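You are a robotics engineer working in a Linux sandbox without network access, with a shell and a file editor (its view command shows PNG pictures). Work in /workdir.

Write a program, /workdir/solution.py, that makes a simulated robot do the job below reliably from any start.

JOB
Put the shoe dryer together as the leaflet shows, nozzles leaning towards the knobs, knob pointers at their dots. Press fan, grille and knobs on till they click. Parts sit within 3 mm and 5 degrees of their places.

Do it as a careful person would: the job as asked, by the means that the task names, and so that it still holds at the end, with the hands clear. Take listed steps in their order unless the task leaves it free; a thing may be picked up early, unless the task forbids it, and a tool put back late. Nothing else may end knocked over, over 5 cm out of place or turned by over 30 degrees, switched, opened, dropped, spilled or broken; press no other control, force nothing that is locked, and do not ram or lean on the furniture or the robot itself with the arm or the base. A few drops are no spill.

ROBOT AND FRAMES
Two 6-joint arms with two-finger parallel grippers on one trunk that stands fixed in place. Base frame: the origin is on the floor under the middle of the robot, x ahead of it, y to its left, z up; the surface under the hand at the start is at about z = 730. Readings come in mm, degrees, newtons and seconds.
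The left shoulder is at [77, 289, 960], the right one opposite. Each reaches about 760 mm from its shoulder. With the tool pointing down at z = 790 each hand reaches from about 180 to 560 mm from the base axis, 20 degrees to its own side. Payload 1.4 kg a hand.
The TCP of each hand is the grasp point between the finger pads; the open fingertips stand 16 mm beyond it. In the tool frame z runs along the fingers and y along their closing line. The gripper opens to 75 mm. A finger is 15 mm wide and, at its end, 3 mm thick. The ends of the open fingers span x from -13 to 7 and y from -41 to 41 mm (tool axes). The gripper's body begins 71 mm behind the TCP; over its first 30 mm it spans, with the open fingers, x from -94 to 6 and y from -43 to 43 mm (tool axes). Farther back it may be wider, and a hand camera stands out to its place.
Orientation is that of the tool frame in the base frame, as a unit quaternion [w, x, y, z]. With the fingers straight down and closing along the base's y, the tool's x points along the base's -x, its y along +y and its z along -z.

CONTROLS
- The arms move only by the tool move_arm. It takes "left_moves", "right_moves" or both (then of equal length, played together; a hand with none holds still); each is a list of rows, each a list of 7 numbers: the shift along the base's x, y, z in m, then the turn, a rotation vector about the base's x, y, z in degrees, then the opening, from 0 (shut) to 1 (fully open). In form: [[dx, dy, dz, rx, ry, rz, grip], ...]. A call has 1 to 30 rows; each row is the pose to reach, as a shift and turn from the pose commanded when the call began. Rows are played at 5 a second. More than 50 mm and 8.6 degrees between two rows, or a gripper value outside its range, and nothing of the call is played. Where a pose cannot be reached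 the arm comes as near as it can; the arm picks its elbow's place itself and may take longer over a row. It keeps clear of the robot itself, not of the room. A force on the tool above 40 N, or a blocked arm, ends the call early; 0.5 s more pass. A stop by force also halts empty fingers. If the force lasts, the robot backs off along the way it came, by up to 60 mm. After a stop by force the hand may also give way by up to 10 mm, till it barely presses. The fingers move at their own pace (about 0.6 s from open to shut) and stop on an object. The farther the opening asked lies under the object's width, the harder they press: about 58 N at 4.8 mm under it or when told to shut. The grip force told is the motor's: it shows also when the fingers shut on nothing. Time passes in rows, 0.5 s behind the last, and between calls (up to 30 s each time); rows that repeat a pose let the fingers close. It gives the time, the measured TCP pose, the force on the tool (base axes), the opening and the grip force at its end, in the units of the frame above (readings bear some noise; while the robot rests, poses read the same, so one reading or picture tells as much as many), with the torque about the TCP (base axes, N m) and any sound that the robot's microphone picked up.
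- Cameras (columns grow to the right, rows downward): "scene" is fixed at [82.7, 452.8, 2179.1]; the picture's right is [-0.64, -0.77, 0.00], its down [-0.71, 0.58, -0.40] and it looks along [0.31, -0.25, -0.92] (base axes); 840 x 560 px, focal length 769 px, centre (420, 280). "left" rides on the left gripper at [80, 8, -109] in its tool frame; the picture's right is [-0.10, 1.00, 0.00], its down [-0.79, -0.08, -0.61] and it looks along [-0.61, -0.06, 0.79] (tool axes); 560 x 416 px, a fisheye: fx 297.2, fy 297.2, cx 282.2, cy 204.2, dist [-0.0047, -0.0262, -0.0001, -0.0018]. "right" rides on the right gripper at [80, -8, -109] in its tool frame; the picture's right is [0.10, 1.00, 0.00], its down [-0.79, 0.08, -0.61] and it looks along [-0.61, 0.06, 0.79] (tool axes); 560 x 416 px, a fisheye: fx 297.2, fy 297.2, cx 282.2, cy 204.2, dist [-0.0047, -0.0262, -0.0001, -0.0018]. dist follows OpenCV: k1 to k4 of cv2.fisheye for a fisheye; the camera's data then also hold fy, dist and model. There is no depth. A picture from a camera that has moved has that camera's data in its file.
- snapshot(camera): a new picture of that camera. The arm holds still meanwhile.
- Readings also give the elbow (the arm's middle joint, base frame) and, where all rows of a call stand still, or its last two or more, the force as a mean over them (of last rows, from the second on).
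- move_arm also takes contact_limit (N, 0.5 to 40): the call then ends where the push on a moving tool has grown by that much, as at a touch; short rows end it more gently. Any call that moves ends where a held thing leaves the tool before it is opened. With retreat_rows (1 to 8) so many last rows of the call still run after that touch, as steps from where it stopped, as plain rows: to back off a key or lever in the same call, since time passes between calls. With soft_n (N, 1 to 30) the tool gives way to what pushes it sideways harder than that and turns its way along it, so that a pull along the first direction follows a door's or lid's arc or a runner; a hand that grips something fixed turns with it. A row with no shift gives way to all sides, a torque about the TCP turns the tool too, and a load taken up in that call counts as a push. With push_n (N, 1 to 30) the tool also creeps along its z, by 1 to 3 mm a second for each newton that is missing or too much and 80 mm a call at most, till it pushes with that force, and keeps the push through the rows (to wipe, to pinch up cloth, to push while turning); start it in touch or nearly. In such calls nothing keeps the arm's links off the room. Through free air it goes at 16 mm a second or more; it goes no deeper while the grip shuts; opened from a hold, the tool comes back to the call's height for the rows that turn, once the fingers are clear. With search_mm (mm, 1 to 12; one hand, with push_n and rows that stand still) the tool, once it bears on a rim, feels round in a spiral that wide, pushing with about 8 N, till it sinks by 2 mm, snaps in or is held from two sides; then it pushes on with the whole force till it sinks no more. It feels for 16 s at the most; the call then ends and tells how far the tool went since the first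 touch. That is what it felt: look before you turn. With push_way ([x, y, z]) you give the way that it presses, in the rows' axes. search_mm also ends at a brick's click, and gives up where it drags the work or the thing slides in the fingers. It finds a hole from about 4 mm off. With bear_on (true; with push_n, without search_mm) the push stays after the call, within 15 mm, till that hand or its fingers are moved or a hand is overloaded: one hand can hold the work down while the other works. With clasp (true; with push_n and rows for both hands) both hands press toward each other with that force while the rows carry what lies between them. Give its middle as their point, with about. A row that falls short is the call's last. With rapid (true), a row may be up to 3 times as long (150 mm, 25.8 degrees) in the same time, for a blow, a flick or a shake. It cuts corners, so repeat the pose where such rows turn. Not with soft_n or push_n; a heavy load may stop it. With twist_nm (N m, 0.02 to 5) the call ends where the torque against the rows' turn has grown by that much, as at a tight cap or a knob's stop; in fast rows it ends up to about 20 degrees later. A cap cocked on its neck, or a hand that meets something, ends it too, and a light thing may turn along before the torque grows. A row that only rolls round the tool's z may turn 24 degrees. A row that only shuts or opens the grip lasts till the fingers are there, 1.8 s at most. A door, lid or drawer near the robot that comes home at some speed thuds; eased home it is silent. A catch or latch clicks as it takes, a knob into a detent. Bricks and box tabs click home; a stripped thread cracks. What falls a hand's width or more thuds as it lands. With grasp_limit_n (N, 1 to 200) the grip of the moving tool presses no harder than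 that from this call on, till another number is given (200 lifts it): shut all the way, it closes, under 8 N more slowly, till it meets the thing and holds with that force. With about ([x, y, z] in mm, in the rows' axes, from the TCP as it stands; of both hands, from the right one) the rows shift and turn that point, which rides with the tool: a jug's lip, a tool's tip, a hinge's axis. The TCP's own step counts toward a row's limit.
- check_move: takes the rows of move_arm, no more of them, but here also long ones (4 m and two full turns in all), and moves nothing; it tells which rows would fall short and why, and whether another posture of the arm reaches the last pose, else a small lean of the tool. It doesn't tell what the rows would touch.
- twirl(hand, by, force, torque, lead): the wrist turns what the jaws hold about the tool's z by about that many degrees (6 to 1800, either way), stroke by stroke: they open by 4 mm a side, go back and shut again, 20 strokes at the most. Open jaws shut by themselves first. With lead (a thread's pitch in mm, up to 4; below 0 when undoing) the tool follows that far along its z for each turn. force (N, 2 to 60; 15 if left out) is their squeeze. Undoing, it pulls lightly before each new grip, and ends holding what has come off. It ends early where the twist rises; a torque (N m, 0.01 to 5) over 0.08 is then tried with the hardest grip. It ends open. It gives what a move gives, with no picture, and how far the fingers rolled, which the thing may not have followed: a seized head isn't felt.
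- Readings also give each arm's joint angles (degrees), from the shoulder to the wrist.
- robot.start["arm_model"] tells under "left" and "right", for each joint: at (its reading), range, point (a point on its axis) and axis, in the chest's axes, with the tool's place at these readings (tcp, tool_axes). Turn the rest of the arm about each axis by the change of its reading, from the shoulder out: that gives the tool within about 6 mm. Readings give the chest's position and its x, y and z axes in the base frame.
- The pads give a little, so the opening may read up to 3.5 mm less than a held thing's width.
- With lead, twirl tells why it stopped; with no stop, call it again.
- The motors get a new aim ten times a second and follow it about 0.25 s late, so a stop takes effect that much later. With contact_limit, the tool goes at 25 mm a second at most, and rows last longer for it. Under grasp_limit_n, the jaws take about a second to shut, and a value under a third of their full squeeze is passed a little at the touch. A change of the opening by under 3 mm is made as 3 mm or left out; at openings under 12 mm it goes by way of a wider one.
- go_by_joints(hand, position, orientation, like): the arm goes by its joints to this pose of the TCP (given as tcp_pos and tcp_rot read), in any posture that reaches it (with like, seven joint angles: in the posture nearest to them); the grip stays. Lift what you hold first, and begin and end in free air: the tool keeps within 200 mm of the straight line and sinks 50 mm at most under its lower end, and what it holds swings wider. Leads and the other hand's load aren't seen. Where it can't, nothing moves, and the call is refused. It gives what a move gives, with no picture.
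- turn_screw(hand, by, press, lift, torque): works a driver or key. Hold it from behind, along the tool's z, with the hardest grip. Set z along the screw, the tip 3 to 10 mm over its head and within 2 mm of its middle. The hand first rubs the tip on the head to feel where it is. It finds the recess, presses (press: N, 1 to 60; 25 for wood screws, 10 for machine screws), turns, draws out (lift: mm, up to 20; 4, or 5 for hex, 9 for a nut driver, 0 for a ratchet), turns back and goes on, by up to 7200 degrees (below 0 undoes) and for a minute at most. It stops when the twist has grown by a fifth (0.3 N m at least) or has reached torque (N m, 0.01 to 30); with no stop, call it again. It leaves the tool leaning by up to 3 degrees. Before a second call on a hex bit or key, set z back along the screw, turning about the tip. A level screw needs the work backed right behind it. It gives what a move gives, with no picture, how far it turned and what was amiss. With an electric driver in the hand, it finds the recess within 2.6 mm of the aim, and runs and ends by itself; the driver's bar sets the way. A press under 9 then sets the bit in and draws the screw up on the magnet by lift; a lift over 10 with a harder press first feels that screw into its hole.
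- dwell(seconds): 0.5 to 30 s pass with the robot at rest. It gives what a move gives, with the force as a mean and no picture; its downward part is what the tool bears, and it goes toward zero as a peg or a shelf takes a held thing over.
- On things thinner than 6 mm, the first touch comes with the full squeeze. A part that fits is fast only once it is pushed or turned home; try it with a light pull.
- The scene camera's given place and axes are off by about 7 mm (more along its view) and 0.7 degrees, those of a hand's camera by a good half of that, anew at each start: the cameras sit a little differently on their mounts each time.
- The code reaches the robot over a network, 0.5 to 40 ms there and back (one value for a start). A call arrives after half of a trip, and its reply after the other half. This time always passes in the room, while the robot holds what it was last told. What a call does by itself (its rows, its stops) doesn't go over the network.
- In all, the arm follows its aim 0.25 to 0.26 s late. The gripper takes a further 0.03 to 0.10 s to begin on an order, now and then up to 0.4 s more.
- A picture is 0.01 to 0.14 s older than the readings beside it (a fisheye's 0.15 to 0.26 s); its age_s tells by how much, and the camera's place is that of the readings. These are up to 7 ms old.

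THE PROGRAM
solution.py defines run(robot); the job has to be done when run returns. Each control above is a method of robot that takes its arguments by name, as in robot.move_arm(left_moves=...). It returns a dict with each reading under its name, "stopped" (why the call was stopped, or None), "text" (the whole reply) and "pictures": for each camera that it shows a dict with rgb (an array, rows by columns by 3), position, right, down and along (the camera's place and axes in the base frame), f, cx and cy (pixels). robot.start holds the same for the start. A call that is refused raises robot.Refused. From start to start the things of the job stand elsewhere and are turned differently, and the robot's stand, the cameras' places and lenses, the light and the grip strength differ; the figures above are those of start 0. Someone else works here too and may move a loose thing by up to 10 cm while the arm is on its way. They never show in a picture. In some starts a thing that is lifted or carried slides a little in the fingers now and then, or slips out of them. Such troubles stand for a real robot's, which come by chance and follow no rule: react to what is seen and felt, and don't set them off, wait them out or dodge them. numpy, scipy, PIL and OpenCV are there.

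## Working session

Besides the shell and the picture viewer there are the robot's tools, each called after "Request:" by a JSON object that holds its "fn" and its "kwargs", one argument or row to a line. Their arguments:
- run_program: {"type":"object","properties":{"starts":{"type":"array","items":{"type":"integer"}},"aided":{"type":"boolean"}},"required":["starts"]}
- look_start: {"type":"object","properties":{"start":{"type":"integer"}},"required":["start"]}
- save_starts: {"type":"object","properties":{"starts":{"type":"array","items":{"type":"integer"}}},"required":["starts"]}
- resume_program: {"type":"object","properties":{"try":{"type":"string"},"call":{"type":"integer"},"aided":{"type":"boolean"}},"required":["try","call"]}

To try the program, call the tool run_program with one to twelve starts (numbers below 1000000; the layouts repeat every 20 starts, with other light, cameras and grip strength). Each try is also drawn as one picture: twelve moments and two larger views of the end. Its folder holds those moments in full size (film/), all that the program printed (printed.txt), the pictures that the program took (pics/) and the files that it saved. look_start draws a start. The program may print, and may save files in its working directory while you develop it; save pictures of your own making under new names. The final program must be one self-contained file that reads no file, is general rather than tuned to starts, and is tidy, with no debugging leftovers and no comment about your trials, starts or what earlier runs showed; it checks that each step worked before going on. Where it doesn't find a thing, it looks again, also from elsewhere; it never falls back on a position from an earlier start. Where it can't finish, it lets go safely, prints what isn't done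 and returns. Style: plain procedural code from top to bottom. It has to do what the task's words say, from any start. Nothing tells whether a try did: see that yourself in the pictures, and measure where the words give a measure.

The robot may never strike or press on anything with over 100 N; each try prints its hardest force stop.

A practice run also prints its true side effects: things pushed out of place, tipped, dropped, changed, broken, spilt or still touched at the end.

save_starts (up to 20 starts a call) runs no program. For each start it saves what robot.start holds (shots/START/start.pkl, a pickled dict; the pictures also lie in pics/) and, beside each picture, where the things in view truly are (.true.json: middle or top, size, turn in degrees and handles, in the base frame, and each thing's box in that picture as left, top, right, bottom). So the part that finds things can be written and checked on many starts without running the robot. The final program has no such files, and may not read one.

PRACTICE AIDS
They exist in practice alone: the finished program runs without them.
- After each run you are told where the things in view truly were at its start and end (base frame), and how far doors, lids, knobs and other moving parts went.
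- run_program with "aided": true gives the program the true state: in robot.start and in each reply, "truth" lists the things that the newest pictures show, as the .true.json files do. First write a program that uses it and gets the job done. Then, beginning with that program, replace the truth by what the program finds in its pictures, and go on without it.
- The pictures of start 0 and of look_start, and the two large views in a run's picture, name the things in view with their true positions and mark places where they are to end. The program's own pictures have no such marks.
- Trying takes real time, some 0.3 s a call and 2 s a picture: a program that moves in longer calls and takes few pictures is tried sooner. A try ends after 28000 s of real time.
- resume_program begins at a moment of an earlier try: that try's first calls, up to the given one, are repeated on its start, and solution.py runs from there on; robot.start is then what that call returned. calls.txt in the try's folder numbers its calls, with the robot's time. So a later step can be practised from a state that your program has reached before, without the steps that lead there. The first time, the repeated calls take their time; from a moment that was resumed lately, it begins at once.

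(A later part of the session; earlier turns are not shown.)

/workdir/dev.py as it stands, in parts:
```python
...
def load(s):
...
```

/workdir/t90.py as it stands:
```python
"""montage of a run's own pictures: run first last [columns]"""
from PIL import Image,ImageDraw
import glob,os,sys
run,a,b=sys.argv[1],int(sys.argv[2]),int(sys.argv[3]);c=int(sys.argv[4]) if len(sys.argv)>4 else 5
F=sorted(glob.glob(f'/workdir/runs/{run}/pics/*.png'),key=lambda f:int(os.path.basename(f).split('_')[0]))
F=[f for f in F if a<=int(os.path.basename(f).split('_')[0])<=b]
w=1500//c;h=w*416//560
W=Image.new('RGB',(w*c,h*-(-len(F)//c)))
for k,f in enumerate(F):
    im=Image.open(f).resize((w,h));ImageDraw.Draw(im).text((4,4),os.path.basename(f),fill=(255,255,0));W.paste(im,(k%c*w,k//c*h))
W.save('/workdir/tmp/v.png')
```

View /workdir/tmp/v2.png

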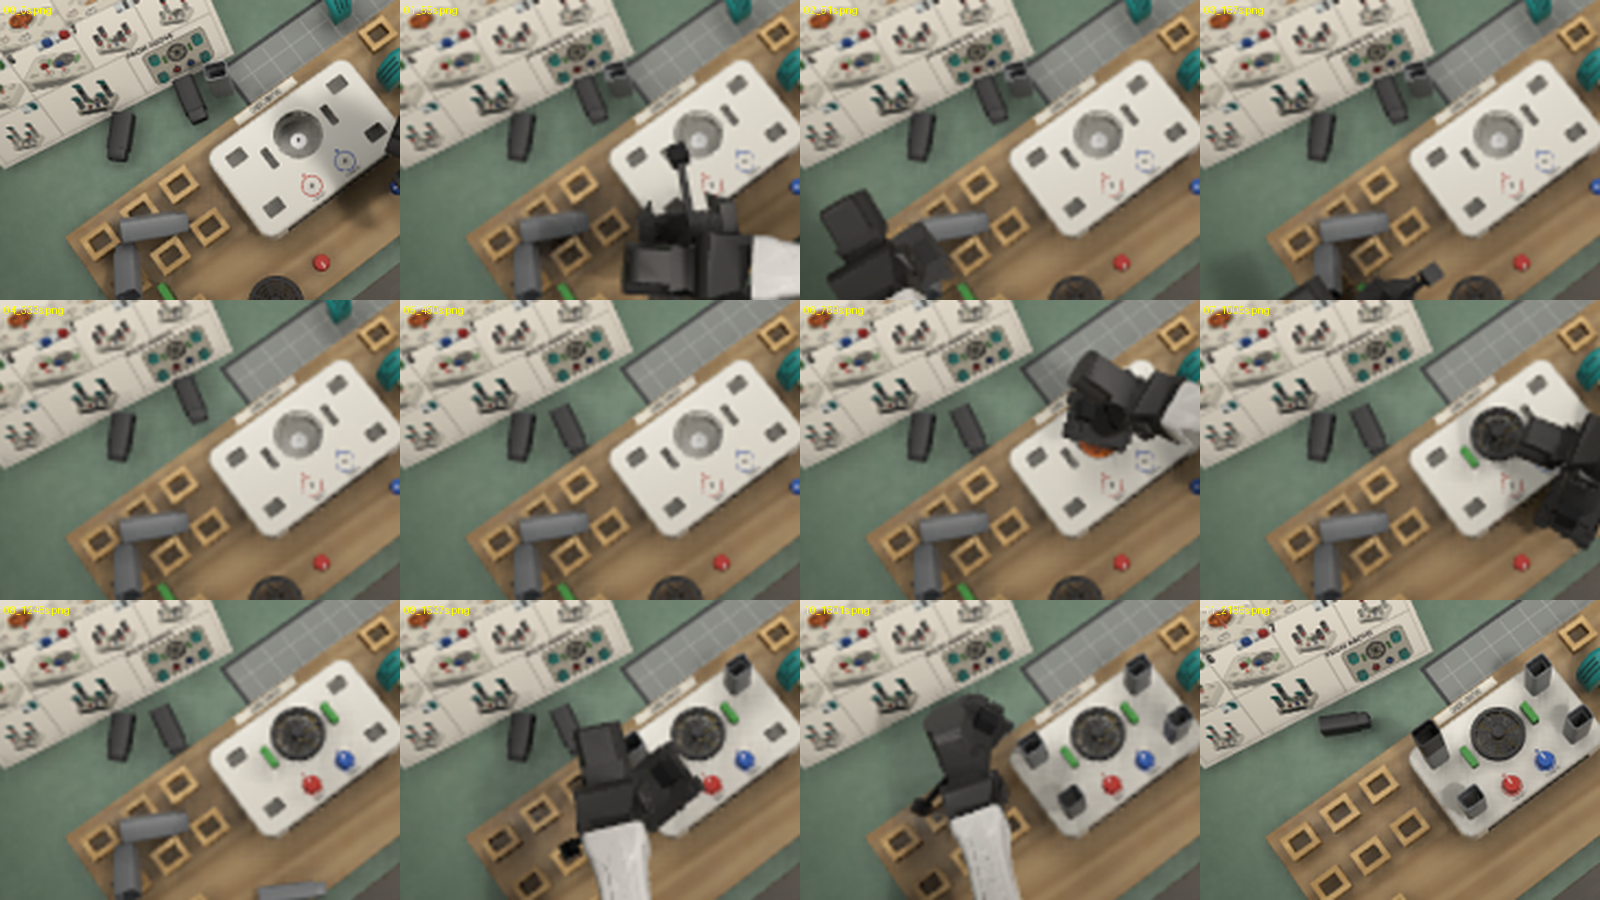

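View /workdir/tmp/v.png

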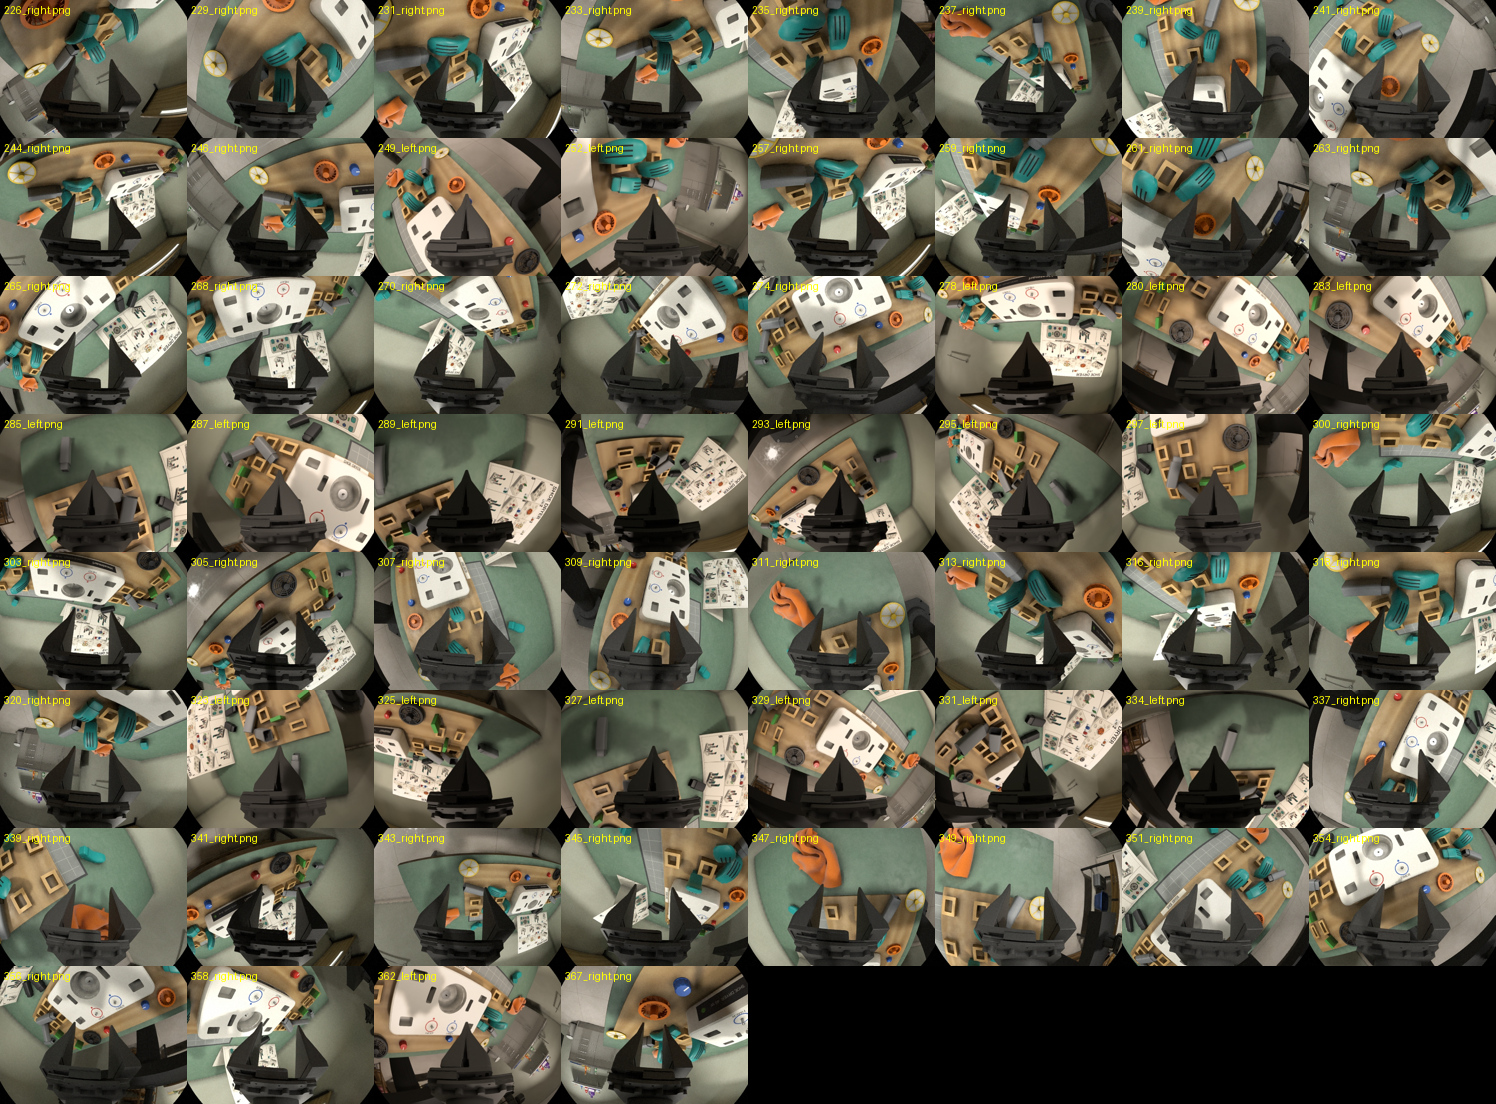

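```bash
cd /workdir; ls runs/040_start172/pics | grep png | sort -n | tail -3; python3 - <<'E'
import glob,os,json
F=sorted(glob.glob('runs/040_start172/pics/*.json'),key=lambda f:int(os.path.basename(f).split('_')[0]))
print(json.load(open(F[-1])))
print([os.path.basename(f)[:-5] for f in F[-90:]])
E
tail -5 runs/040_start172/calls.txt; sed -n 2130,2178p solution.py
```

```text
1105_left.png
1107_left.png
1110_left.png
{'position': [565.9, 145.3, 920.4], 'right': [-0.6081, 0.0737, -0.7904], 'down': [-0.0969, 0.9814, 0.1661], 'along': [0.7879, 0.1775, -0.5897], 'f': 297.2, 'cx': 282.2, 'cy': 204.2, 'fy': 297.2, 'dist': [-0.0047, -0.0262, -0.0001, -0.0018], 'model': 'fisheye', 'age_s': 0.204}
['776_left', '778_left', '781_right', '783_right', '785_right', '788_left', '792_right', '801_right', '803_right', '806_right', '818_right', '822_left', '828_left', '831_left', '836_left', '844_left', '851_left', '855_right', '862_right', '865_right', '871_right', '878_right', '893_right', '898_left', '904_left', '906_left', '912_left', '921_left', '924_right', '928_left', '931_left', '940_left', '942_left', '944_left', '947_right', '949_right', '951_right', '956_left', '958_left', '961_right', '963_right', '968_left', '973_left', '975_left', '977_left', '979_left', '982_left', '984_left', '986_left', '988_left', '990_left', '992_left', '994_left', '997_right', '1001_left', '1011_left', '1013_left', '1017_left', '1019_left', '1021_left', '1023_left', '1025_left', '1027_left', '1029_left', '1031_left', '1033_left', '1036_right', '1038_right', '1040_right', '1044_left', '1046_left', '1048_left', '1050_left', '1053_right', '1058_right', '1064_right', '1066_right', '1072_right', '1085_right', '1088_left', '1090_left', '1092_left', '1095_left', '1097_left', '1099_left', '1101_left', '1103_left',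 '1105_left', '1107_left', '1110_left']
1044 2171.8 s snapshot
1045 2178.4 s move_arm
1046 2179.2 s move_arm
1047 2179.2 s snapshot
1048 2185.8 s move_arm
def take(world, move):
    """Pick a part up. True if it is in the fingers."""
    arm, part, grasp = move['arm'], move['part'], move['grasp']
    use_arm(world, arm)
    set_opening(world, arm, move['gape'])
    tool = part['pose'] @ grasp @ move['skewing']
    if travel(world, arm, joints_for(arm, tool @ shift(z=-move['back']))):
        if not check_part(world, arm, part):
            return False
        tool = part['pose'] @ grasp @ move['skewing']
        if straight(world, arm, tool @ shift(z=-9), 9) and settle(world, arm, tool, -tool[:3, Z], 0.8):
            x, _, z, _, pitch, _ = gap(PAD, inv(tool_now(arm)) @ tool @ PAD)
            set_opening(world, arm, 0)
            if -6.5 < arm['width'] - move['width'] < 5:
                holds = holds_after(move, shift(x, 0, z) @ rot(Y, pitch))
                arm['held'], arm['in hand'], arm['play'] = part, holds[0], play_in_grip(move)
                arm['other holds'] = holds if move['skew'] else []
                straight(world, arm, shift(z=lift_from(part['pose'])) @ tool, 6)
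                if still_held(world, arm):
                    check_load(world, arm)
                return arm['held'] is part
            part.setdefault('bad grasps', []).append(grasp)
        set_opening(world, arm, move['gape'])
        straight(world, arm, tool @ shift(z=-move['back']))
    part.setdefault('missed by ' + arm['name'], []).append(tool)
    find_again(world, part)
    return False


def slide(world, move):
    """Move a part over the ground with a fingertip, pressed on its top or pushing at its side."""
    arm, part, step = move['arm'], move['part'], move['step']
    use_arm(world, arm)
    set_opening(world, arm, 0)
    before, part['slides'] = middle_of(part), part.get('slides', 0) + 1
    if not travel(world, arm, joints_for(arm, shift(z=LIFT) @ move['tool'])) or not check_part(world, arm, part):
        return
    tool = shift(*middle_of(part) - before) @ move['tool']
    if straight(world, arm, shift(z=4) @ tool, 6):
        shares = np.concatenate([np.zeros(5), np.linspace(0, 1, int(norm(step) / 4) + 2), np.ones(2)])
        tools = shift(*np.outer(shares, step).T) @ tool
        forces = move['press'] * (np.outer(shares > 0, 0.5 * unit(step)) - np.outer(np.minimum(np.arange(len(shares)) / 4, 1), UP))
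        path = [joints + leaning(arm, joints, force, at[:3, 3]) for joints, force, at in zip(joints_near(arm, tools), forces, tools)]
        if all(play(world, arm, path[first:first + 30], first > 0) for first in range(0, len(path), 30)):
            part['pose'] = move['change'] @ part['pose']
    straight(world, arm, shift(z=LIFT) @ tool_now(arm), 6)
    find_again(world, part)
```

```bash
cd /workdir; python3 t90.py 040_start172 890 1030 7
```

```text
(no output)
```

View /workdir/tmp/v.png

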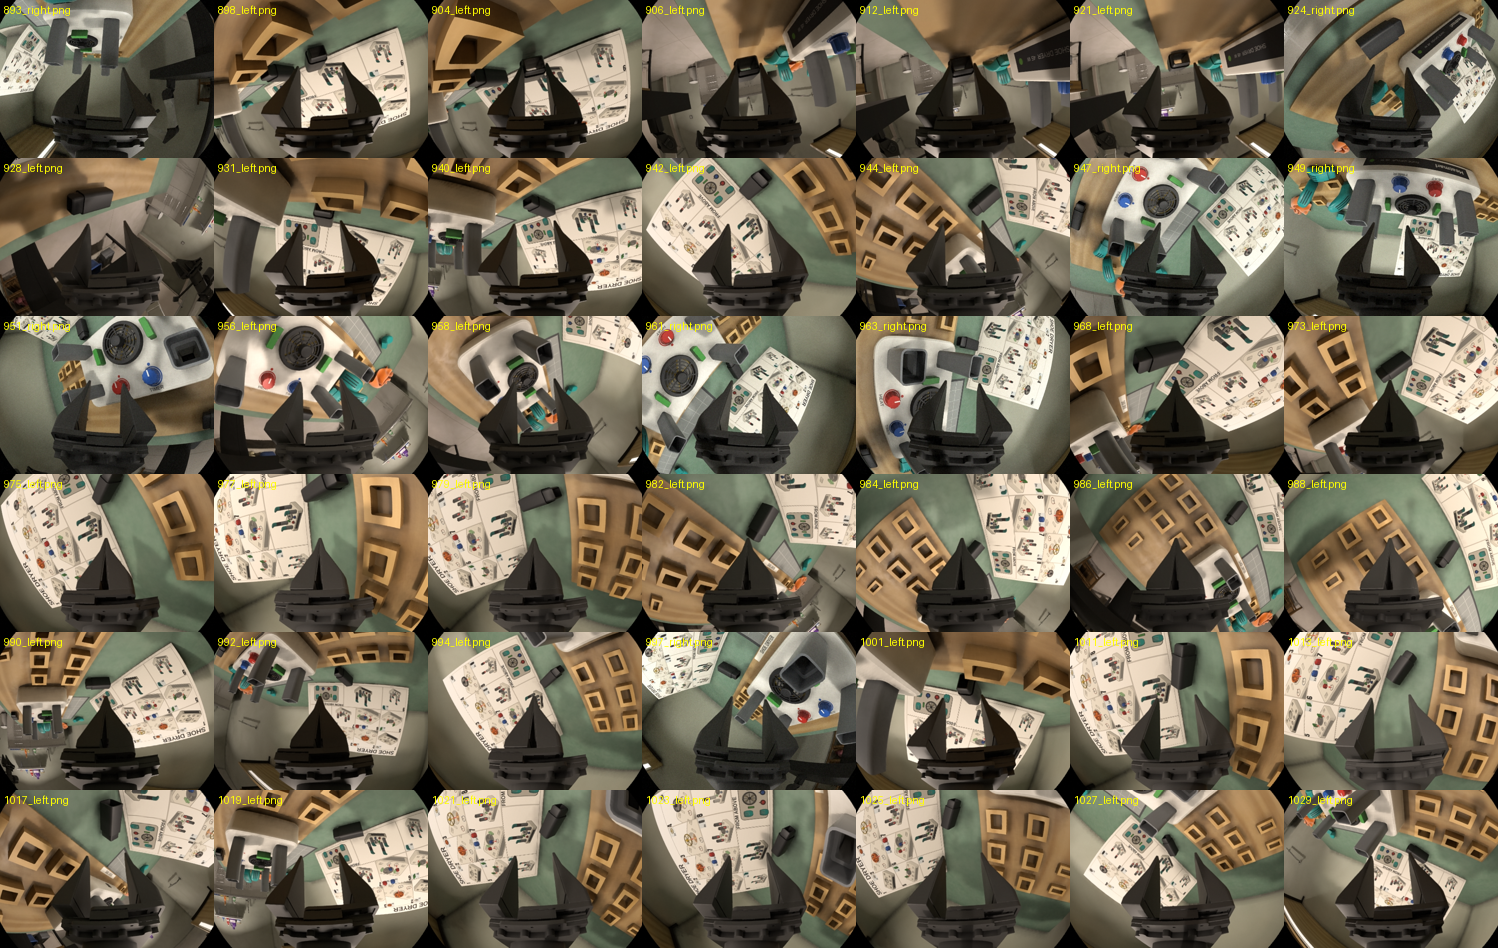

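Request:
{"fn": "run_program", "kwargs": {
  "starts": [135,136,137,138,139,141]
}}

```text
start 135: the program ran to its end; ended at 2421 s after 1268 calls; force stops 0; side effects: none; picture: runs/041_start135/film.png
truly, at the start (base frame, mm): long duct middle [445.0, 375.0, 744.0], turned -121.0 degrees; dryer nozzle middle [589.0, -340.0, 773.0], turned -168.0 degrees; long duct middle [594.0, -22.0, 781.0], turned -24.0 degrees; dryer nozzle middle [598.0, -440.0, 773.0], turned -7.0 degrees; long duct middle [528.0, 136.0, 794.0], turned -90.0 degrees; dryer nozzle middle [491.0, -307.0, 760.0], turned -121.0 degrees; long duct middle [288.0, 244.0, 792.0], turned 107.0 degrees; dryer nozzle middle [463.0, -419.0, 763.0], turned -106.0 degrees; short duct middle [627.0, 164.0, 748.0], turned -25.0 degrees; charcoal cartridge middle [384.0, 265.0, 763.0], turned 130.0 degrees; short duct middle [392.0, 212.0, 780.0], turned -88.0 degrees; charcoal cartridge middle [600.0, 55.0, 752.0], turned 169.0 degrees; dust filter middle [260.0, -363.0, 748.0], turned 93.0 degrees; heat knob middle [308.0, -19.0, 750.0], turned -55.0 degrees; timer knob middle [327.0, -115.0, 750.0], turned 152.0 degrees; fan wheel middle [272.0, -192.0, 753.0], turned -66.0 degrees
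truly, at the end (base frame, mm): long duct middle [498.0, -157.0, 832.0], turned 90.0 degrees; dryer nozzle middle [386.0, 39.0, 909.0], turned -89.0 degrees; long duct middle [401.0, -157.0, 832.0], turned -90.0 degrees; dryer nozzle middle [484.0, -158.0, 969.0], turned -90.0 degrees; long duct middle [498.0, 39.0, 832.0], turned -90.0 degrees; dryer nozzle middle [485.0, 39.0, 969.0], turned -88.0 degrees; long duct middle [400.0, 39.0, 832.0], turned 90.0 degrees; dryer nozzle middle [387.0, -157.0, 909.0], turned -90.0 degrees; short duct middle [498.0, -158.0, 905.0], turned 90.0 degrees; charcoal cartridge middle [466.0, -117.0, 793.0], turned 90.0 degrees; short duct middle [498.0, 39.0, 905.0], turned -88.0 degrees; charcoal cartridge middle [466.0, 0.0, 793.0], turned 90.0 degrees; dust filter middle [470.0, -58.0, 796.0], turned -62.0 degrees; heat knob middle [392.0, -27.0, 808.0], turned -90.0 degrees; timer knob middle [392.0, -91.0, 808.0], turned -89.0 degrees; fan grille middle [470.0, -59.0, 808.0], turned -125.0 degrees
The shoe dryer is put together.

start 136: the program ran to its end; ended at 699 s after 340 calls; force stops 0; side effects: none; picture: runs/041_start136/film.png
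truly, at the start (base frame, mm): long duct middle [598.0, 339.0, 781.0], turned 12.0 degrees; dryer nozzle middle [533.0, -232.0, 784.0], turned -101.0 degrees; long duct middle [489.0, 231.0, 792.0], turned -90.0 degrees; dryer nozzle middle [528.0, -407.0, 751.0], turned 69.0 degrees; long duct middle [623.0, 197.0, 755.0], turned -93.0 degrees; dryer nozzle middle [491.0, -209.0, 760.0], turned -132.0 degrees; long duct middle [392.0, 406.0, 792.0], turned -103.0 degrees; dryer nozzle middle [384.0, -362.0, 757.0], turned 104.0 degrees; short duct middle [405.0, 259.0, 781.0], turned -117.0 degrees; charcoal cartridge middle [274.0, 344.0, 763.0], turned 142.0 degrees; short duct middle [610.0, 256.0, 769.0], turned -176.0 degrees; charcoal cartridge middle [304.0, 290.0, 763.0], turned -31.0 degrees; dust filter middle [280.0, -310.0, 748.0], turned 97.0 degrees; heat knob middle [260.0, 79.0, 750.0], turned 119.0 degrees; timer knob middle [232.0, 37.0, 742.0], turned 88.0 degrees; fan wheel middle [263.0, -94.0, 753.0], turned -71.0 degrees
truly, at the end (base frame, mm): long duct middle [598.0, 339.0, 781.0], turned 12.0 degrees; dryer nozzle middle [533.0, -232.0, 784.0], turned -101.0 degrees; long duct middle [489.0, 231.0, 792.0], turned -90.0 degrees; dryer nozzle middle [528.0, -407.0, 751.0], turned 69.0 degrees; long duct middle [623.0, 197.0, 755.0], turned -93.0 degrees; dryer nozzle middle [491.0, -209.0, 760.0], turned -132.0 degrees; long duct middle [392.0, 406.0, 792.0], turned -103.0 degrees; dryer nozzle middle [384.0, -362.0, 757.0], turned 104.0 degrees; short duct middle [405.0, 259.0, 781.0], turned -117.0 degrees; charcoal cartridge middle [466.0, 99.0, 793.0], turned 90.0 degrees; short duct middle [610.0, 256.0, 769.0], turned -176.0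 degrees; charcoal cartridge middle [466.0, -17.0, 793.0], turned -90.0 degrees; dust filter middle [470.0, 42.0, 796.0], turned -133.0 degrees; heat knob middle [392.0, 73.0, 808.0], turned -91.0 degrees; timer knob middle [232.0, 37.0, 742.0], turned 88.0 degrees; fan grille middle [470.0, 41.0, 808.0], turned -21.0 degrees
Not fitted: timer knob, long duct, short duct, nozzle

start 137: the program ran to its end; ended at 1548 s after 892 calls; force stops 0; side effects: none; picture: runs/041_start137/film.png
truly, at the start (base frame, mm): long duct middle [570.0, 505.0, 748.0], turned -98.0 degrees; dryer nozzle middle [525.0, -174.0, 786.0], turned -90.0 degrees; long duct middle [300.0, 330.0, 792.0], turned -1.0 degrees; dryer nozzle middle [504.0, -238.0, 784.0], turned 90.0 degrees; long duct middle [599.0, 207.0, 781.0], turned -130.0 degrees; dryer nozzle middle [379.0, -186.0, 784.0], turned 33.0 degrees; long duct middle [421.0, 526.0, 744.0], turned 171.0 degrees; dryer nozzle middle [437.0, -338.0, 785.0], turned -129.0 degrees; short duct middle [616.0, 78.0, 769.0], turned -144.0 degrees; charcoal cartridge middle [332.0, 473.0, 736.0], turned 91.0 degrees; short duct middle [315.0, 147.0, 780.0], turned 152.0 degrees; charcoal cartridge middle [613.0, 299.0, 752.0], turned -177.0 degrees; dust filter middle [299.0, -285.0, 748.0], turned 147.0 degrees; heat knob middle [256.0, 125.0, 750.0], turned -63.0 degrees; timer knob middle [282.0, -38.0, 750.0], turned -125.0 degrees; fan wheel middle [588.0, -52.0, 750.0], turned 59.0 degrees
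truly, at the end (base frame, mm): long duct middle [498.0, 139.0, 832.0], turned 90.0 degrees; dryer nozzle middle [484.0, -58.0, 969.0], turned -90.0 degrees; long duct middle [400.0, 139.0, 832.0], turned -90.0 degrees; dryer nozzle middle [484.0, 138.0, 969.0], turned -89.0 degrees; long duct middle [400.0, -57.0, 832.0], turned -90.0 degrees; dryer nozzle middle [386.0, -57.0, 909.0], turned -90.0 degrees; long duct middle [498.0, -57.0, 832.0], turned 90.0 degrees; dryer nozzle middle [387.0, 139.0, 909.0], turned -90.0 degrees; short duct middle [498.0, 139.0, 905.0], turned -89.0 degrees; charcoal cartridge middle [466.0, 99.0, 793.0], turned -90.0 degrees; short duct middle [497.0, -58.0, 905.0], turned 90.0 degrees; charcoal cartridge middle [466.0, -17.0, 793.0], turned 90.0 degrees; dust filter middle [470.0, 41.0, 796.0], turned -136.0 degrees; heat knob middle [392.0, 73.0, 808.0], turned -91.0 degrees; timer knob middle [392.0, 9.0, 808.0], turned -91.0 degrees; fan grille middle [470.0, 41.0, 808.0], turned -47.0 degrees
The shoe dryer is put together.

start 138: the program ran to its end; ended at 1596 s after 874 calls; force stops 0; side effects: none; picture: runs/041_start138/film.png
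truly, at the start (base frame, mm): long duct middle [542.0, 366.0, 781.0], turned 177.0 degrees; dryer nozzle middle [475.0, -294.0, 784.0], turned 6.0 degrees; long duct middle [478.0, 261.0, 794.0], turned -90.0 degrees; dryer nozzle middle [560.0, -391.0, 773.0], turned 74.0 degrees; long duct middle [515.0, 187.0, 792.0], turned -89.0 degrees; dryer nozzle middle [392.0, -287.0, 784.0], turned -88.0 degrees; long duct middle [364.0, 477.0, 748.0], turned 131.0 degrees; dryer nozzle middle [380.0, -349.0, 786.0], turned -90.0 degrees; short duct middle [577.0, 256.0, 744.0], turned 73.0 degrees; charcoal cartridge middle [338.0, 287.0, 763.0], turned -9.0 degrees; short duct middle [352.0, 206.0, 780.0], turned -176.0 degrees; charcoal cartridge middle [293.0, 271.0, 763.0], turned -90.0 degrees; dust filter middle [262.0, -306.0, 748.0], turned -16.0 degrees; heat knob middle [236.0, 61.0, 750.0], turned 58.0 degrees; timer knob middle [277.0, -12.0, 750.0], turned -3.0 degrees; fan wheel middle [260.0, -189.0, 753.0], turned 37.0 degrees
truly, at the end (base frame, mm): long duct middle [350.0, -107.0, 832.0], turned 90.0 degrees; dryer nozzle middle [336.0, -107.0, 909.0], turned -89.0 degrees; long duct middle [350.0, 89.0, 832.0], turned -90.0 degrees; dryer nozzle middle [433.0, 89.0, 969.0], turned -90.0 degrees; long duct middle [448.0, 89.0, 832.0], turned -90.0 degrees; dryer nozzle middle [434.0, -108.0, 969.0], turned -90.0 degrees; long duct middle [448.0, -107.0, 832.0], turned 90.0 degrees; dryer nozzle middle [336.0, 89.0, 909.0], turned -89.0 degrees; short duct middle [447.0, -107.0, 905.0], turned 91.0 degrees; charcoal cartridge middle [416.0, 49.0, 793.0], turned -90.0 degrees; short duct middle [447.0, 89.0, 905.0], turned -90.0 degrees; charcoal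 cartridge middle [416.0, -67.0, 793.0], turned -90.0 degrees; dust filter middle [419.0, -9.0, 796.0], turned -117.0 degrees; heat knob middle [342.0, 23.0, 808.0], turned -89.0 degrees; timer knob middle [342.0, -41.0, 808.0], turned -90.0 degrees; fan grille middle [420.0, -9.0, 808.0], turned -140.0 degrees
The shoe dryer is put together.

start 139: the program ran to its end; ended at 1709 s after 935 calls; force stops 0; side effects: none; picture: runs/041_start139/film.png
truly, at the start (base frame, mm): long duct middle [645.0, 302.0, 781.0], turned -62.0 degrees; dryer nozzle middle [543.0, -258.0, 784.0], turned 157.0 degrees; long duct middle [578.0, 261.0, 794.0], turned -90.0 degrees; dryer nozzle middle [662.0, -356.0, 773.0], turned 148.0 degrees; long duct middle [670.0, 61.0, 763.0], turned 165.0 degrees; dryer nozzle middle [410.0, -236.0, 784.0], turned -149.0 degrees; long duct middle [550.0, 460.0, 744.0], turned -14.0 degrees; dryer nozzle middle [517.0, -354.0, 786.0], turned -95.0 degrees; short duct middle [493.0, 261.0, 782.0], turned -90.0 degrees; charcoal cartridge middle [327.0, 414.0, 736.0], turned -124.0 degrees; short duct middle [648.0, 200.0, 769.0], turned 145.0 degrees; charcoal cartridge middle [439.0, 210.0, 763.0], turned -126.0 degrees; dust filter middle [351.0, -383.0, 748.0], turned -63.0 degrees; heat knob middle [338.0, 86.0, 750.0], turned -111.0 degrees; timer knob middle [385.0, -28.0, 750.0], turned -155.0 degrees; fan wheel middle [305.0, -139.0, 753.0], turned 147.0 degrees
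truly, at the end (base frame, mm): long duct middle [548.0, 89.0, 832.0], turned -90.0 degrees; dryer nozzle middle [533.0, -107.0, 969.0], turned -88.0 degrees; long duct middle [450.0, 89.0, 832.0], turned -90.0 degrees; dryer nozzle middle [534.0, 89.0, 969.0], turned -90.0 degrees; long duct middle [449.0, -107.0, 832.0], turned 90.0 degrees; dryer nozzle middle [437.0, 89.0, 909.0], turned -90.0 degrees; long duct middle [547.0, -107.0, 832.0], turned -90.0 degrees; dryer nozzle middle [436.0, -107.0, 909.0], turned -90.0 degrees; short duct middle [548.0, 89.0, 905.0], turned -90.0 degrees; charcoal cartridge middle [515.0, -67.0, 793.0], turned 90.0 degrees; short duct middle [547.0, -107.0, 905.0], turned 90.0 degrees; charcoal cartridge middle [516.0, 50.0, 793.0], turned 90.0 degrees; dust filter middle [520.0, -10.0, 796.0], turned -99.0 degrees; heat knob middle [442.0, 23.0, 808.0], turned -89.0 degrees; timer knob middle [442.0, -41.0, 808.0], turned -93.0 degrees; fan grille middle [520.0, -9.0, 808.0], turned 96.0 degrees
The shoe dryer is put together.

start 141: the program ran to its end; ended at 2145 s after 1221 calls; force stops 0; side effects: none; picture: runs/041_start141/film.png
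truly, at the start (base frame, mm): long duct middle [544.0, 508.0, 744.0], turned -177.0 degrees; dryer nozzle middle [588.0, -165.0, 773.0], turned -135.0 degrees; long duct middle [403.0, 256.0, 793.0], turned -80.0 degrees; dryer nozzle middle [626.0, -246.0, 773.0], turned 14.0 degrees; long duct middle [592.0, 332.0, 781.0], turned 48.0 degrees; dryer nozzle middle [395.0, -173.0, 752.0], turned -163.0 degrees; long duct middle [377.0, 506.0, 744.0], turned 23.0 degrees; dryer nozzle middle [498.0, -331.0, 784.0], turned 51.0 degrees; short duct middle [489.0, 245.0, 781.0], turned -1.0 degrees; charcoal cartridge middle [260.0, 386.0, 763.0], turned -91.0 degrees; short duct middle [592.0, 146.0, 769.0], turned -139.0 degrees; charcoal cartridge middle [481.0, 315.0, 763.0], turned 12.0 degrees; dust filter middle [274.0, -279.0, 748.0], turned -120.0 degrees; heat knob middle [281.0, 128.0, 750.0], turned 23.0 degrees; timer knob middle [287.0, -43.0, 750.0], turned 137.0 degrees; fan wheel middle [497.0, -244.0, 753.0], turned 103.0 degrees
truly, at the end (base frame, mm): long duct middle [498.0, 139.0, 832.0], turned 90.0 degrees; dryer nozzle middle [485.0, 139.0, 969.0], turned -88.0 degrees; long duct middle [400.0, 139.0, 832.0], turned -90.0 degrees; dryer nozzle middle [387.0, -58.0, 909.0], turned -90.0 degrees; long duct middle [400.0, -57.0, 832.0], turned -90.0 degrees; dryer nozzle middle [386.0, 139.0, 909.0], turned -90.0 degrees; long duct middle [498.0, -57.0, 832.0], turned -90.0 degrees; dryer nozzle middle [484.0, -57.0, 969.0], turned -89.0 degrees; short duct middle [498.0, -57.0, 905.0], turned 91.0 degrees; charcoal cartridge middle [466.0, -16.0, 793.0], turned 90.0 degrees; short duct middle [498.0, 139.0, 905.0], turned -89.0 degrees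; charcoal cartridge middle [466.0, 100.0, 793.0], turned -90.0 degrees; dust filter middle [470.0, 41.0, 796.0], turned 156.0 degrees; heat knob middle [392.0, 73.0, 808.0], turned -91.0 degrees; timer knob middle [392.0, 9.0, 808.0], turned -91.0 degrees; fan grille middle [470.0, 41.0, 808.0], turned -20.0 degrees
The shoe dryer is put together.
```

```bash
cd /workdir; ls runs/041_start136/pics | grep png | sort -n | tr '\n' ' '; sed -n 2364,2533p solution.py
```

```text
000_left.png 000_right.png 000_scene.png 005_left.png 008_left.png 010_left.png 013_left.png 015_left.png 018_left.png 020_left.png 025_right.png 028_right.png 030_right.png 032_right.png 035_right.png 038_right.png 040_right.png 047_left.png 049_left.png 052_left.png 055_left.png 057_left.png 059_left.png 062_left.png 064_left.png 067_left.png 069_left.png 072_left.png 076_right.png 078_right.png 080_right.png 083_right.png 085_right.png 087_right.png 090_right.png 092_right.png 094_right.png 097_right.png 099_right.png 104_left.png 113_left.png 116_left.png 122_left.png 140_left.png 145_right.png 152_right.png 155_right.png 161_right.png 169_right.png 179_right.png 183_left.png 192_left.png 194_left.png 196_left.png 199_left.png 201_left.png 205_right.png 207_right.png 210_left.png 212_left.png 216_left.png 222_left.png 226_left.png 232_left.png 239_left.png 250_left.png 253_left.png 260_left.png 262_left.png 268_left.png 282_left.png 285_left.png 291_left.png 293_left.png 298_left.png 302_left.png 312_left.png 315_left.png 323_left.png 327_left.png 333_left.png 340_left.png 351_left.png 353_left.png 357_right.png 360_right.png 364_left.png 366_left.png 369_left.png 372_right.png 374_right.png 377_right.png 379_right.png 382_left.png def spare_parts(world, kind=None):
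    return [part for part in world['parts'] if 'fitted' not in part and kind in (None, part['kind'])]


def last_place(world, part):
    return dict(world['steps'])[part['kind']][-1]


def first_of(moves):
    return next((move for move in moves if move is not None), None)


def carry_out(world, move):
    """Slide a part, or take it and put it down again: at its goal or, where that fails, at a spare place.

    After any trouble, the base and the stack that the part is meant for are looked at too.
    """
    if 'step' in move:
        return slide(world, move)
    if not (take(world, move) and deliver(world, move)):
        check_base(world)
        check_stack(world, move['goal']['pose'][:2, 3])


def deliver(world, move):
    """Put the held part down, by another move if this one fails, and see how it lies. True if all went as planned."""
    arm, part, goal = move['arm'], move['part'], move['goal']
    for attempt in range(4):
        if put(world, move):
            views = [look(world, arm)]
            if not move['last']:
                part['detours'] = part.get('detours', 0) + 1
                find_again(world, part, views)
                return attempt == 0
            seated = check_seat(world, part, move['to'], views)
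            if seated or goal['clicks']:
                goal['part'], part['fitted'] = part, True
            return seated and attempt == 0
        if not still_held(world, arm):
            return False
        if move['last']:
            goal.setdefault('missed by ' + arm['name'], []).append(move['last grasp'])
        aside = not check_load(world, arm) or attempt > 0 or 'tried' in move['to'] or world['time'] > TIME_ALLOWED
        move = plan_moves(world, part, goal, True, aside)[1] or move
    put_back(world, arm, move)
    return False


def put_back(world, arm, move):
    """Lower the held part onto a free spot of the board, as it is held, and let it go there."""
    part = arm['held']
    solids = obstacles(world, arm, [part])
    spots = [place(shift(*spot['pose'][:2, 3]) @ rot(Z, yaw) @ set_down(part['kind'], frame(part['pose'][:3, :3], 0)))
             for spot in spare_places('grille', solids, world['random']) for yaw in range(-90, 91, 30)]
    tools = np.array([spot['pose'] for spot in spots]) @ inv(arm['in hand'])
    room = np.minimum(joint_room(arm, tools), joint_room(arm, shift(z=LIFT) @ tools))
    room[room > 0] = np.minimum(room[room > 0], arm_clearance(arm, joints_for(arm, tools[room > 0]), load_spheres(arm), solids) + 9)
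    if not any(put(world, dict(move, to=spots[k])) for k in np.argsort(-room)[:4] if still_held(world, arm)):
        let_go(world, arm, move)
    find_again(world, part)


def next_move(world, kind, places):
    """The first move towards the first of the places, with the parts shared out among them in the easiest way."""
    parts = spare_parts(world, kind)
    plans = [[plan_moves(world, part, goal, False) for part in parts] for goal in places[:len(parts)]]
    chosen = linear_sum_assignment([[min(cost, 2 * EASY) for cost, _ in row] for row in plans])[1][0]
    cost, move = plans[0][chosen]
    for part in parts[chosen:] + parts[:chosen]:
        if cost < EASY or (move is not None and part is not parts[chosen]):
            break
        cost, move = min([(cost, move), plan_moves(world, part, places[0], True)], key=lambda plan: plan[0])
    return move


def clearing_move(world, part, goal):
    """A move that gets another part out of the way of this one; None if there is none."""
    near = sorted(spare_parts(world), key=lambda other: norm(middle_of(other) - middle_of(part)))[1:4]
    near = [other for other in near if norm(middle_of(other) - middle_of(part)) < 160]
    keep_free = [solid(*middle_of(part)[:2], 130, 130, TABLE, 0, 130)]
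    return first_of(plan_moves(world, other, last_place(world, other), True, True, keep_free)[1]
                    for without in [[other] for other in near] + [near] * (len(near) > 1)
                    if plan_moves(world, part, goal, True, without=without)[1] is not None for other in without)


def early_move(world, part, goal, built, gone):
    """A move for a part that would be hard to take once these solids are built and those parts gone; else None."""
    if cost_to_take(world, part, part['pose'], SKEWS[:1], built, gone) < 1.5:
        return None
    now, later = cost_to_take(world, part, part['pose'], SKEWS), cost_to_take(world, part, part['pose'], SKEWS, built, gone)
    move = plan_moves(world, part, goal, True, True, built)[1] if later > now + 0.7 else None
    if move is None and later == np.inf:
        return plan_slide(world, part, goal) or clearing_move(world, part, goal)
    return safer(world, move)


def fetch_early(world, steps):
    """Move to spare places those parts that the growing dryer would bar the way to."""
    built, gone, began = [], [], world['time']
    for kind, places in steps:
        built += [body for goal in places[:-1] for body in moved(goal['pose'], SHAPES[kind]['solids'])]
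        for _ in range(3 * len(places)):
            move = first_of(early_move(world, part, places[-1], built, gone) for part in spare_parts(world, kind))
            if move is None or world['time'] > TIME_ALLOWED:
                break
            carry_out(world, move)
        built += moved(places[-1]['pose'], SHAPES[kind]['solids'])
        gone += spare_parts(world, kind)
    if world['time'] > began:
        check_base(world)


def move_out_of_place(world, kind, goal):
    """A move for a loose part that lies in or over the goal; None if there is none."""
    way_in = shift(z=goal['depth'] + np.array([4.0, 20])) @ goal['pose']
    for part in spare_parts(world):
        if sphere_clearance(way_in, SHAPES[kind]['spheres'], moved(part['pose'], SHAPES[part['kind']]['solids'])).min() < 0:
            other_kind = part['kind'] != kind
            return plan_moves(world, part, last_place(world, part) if other_kind else goal, True, other_kind)[1]
    return None


def work_on(world, kind, empty):
    """Make a move towards filling the first of these empty places. False if no way is left."""
    if not spare_parts(world, kind):
        look_for_missing(world)
    if not spare_parts(world, kind):
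        return False
    move = (move_out_of_place(world, kind, empty[0])
            or safer(world, next_move(world, kind, empty))
            or first_of(plan_slide(world, part, empty[0]) for part in spare_parts(world, kind))
            or first_of(clearing_move(world, part, empty[0]) for part in spare_parts(world, kind)))
    if move is not None:
        carry_out(world, move)
        return True
    for part in spare_parts(world, kind):
        find_again(world, part)
    empty[0]['dead ends'] = empty[0].get('dead ends', 0) + 1
    return empty[0]['dead ends'] < 3


def open_steps(world):
    """The leaflet's steps that are not done: a kind of part and its empty places."""
    steps = [(kind, [goal for goal in places if 'part' not in goal]) for kind, places in world['steps']]
    return [(kind, empty) for kind, empty in steps if empty]


def assemble(world):
    """Work on the first step that isn't done, till the stacks are seen to stand complete or no way is left."""
    for _ in range(MOST_MOVES):
        if not open_steps(world) or world['time'] > TIME_ALLOWED:
            return
        kind, empty = open_steps(world)[0]
        if kind in world['fetch before']:
            world['fetch before'].remove(kind)
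            fetch_early(world, open_steps(world))
        if not work_on(world, kind, empty):
            return
        for socket in [] if open_steps(world) else SOCKETS:
            check_stack(world, socket)


def run(robot):
    world = new_world(robot)
    if survey(world):
        assemble(world)
    for arm in world['arms']:
        park(world, arm)
    left_out = [kind for kind, _ in open_steps(world)]
    print('Not fitted: ' + ', '.join(left_out) if left_out else 'The shoe dryer is put together.')
```

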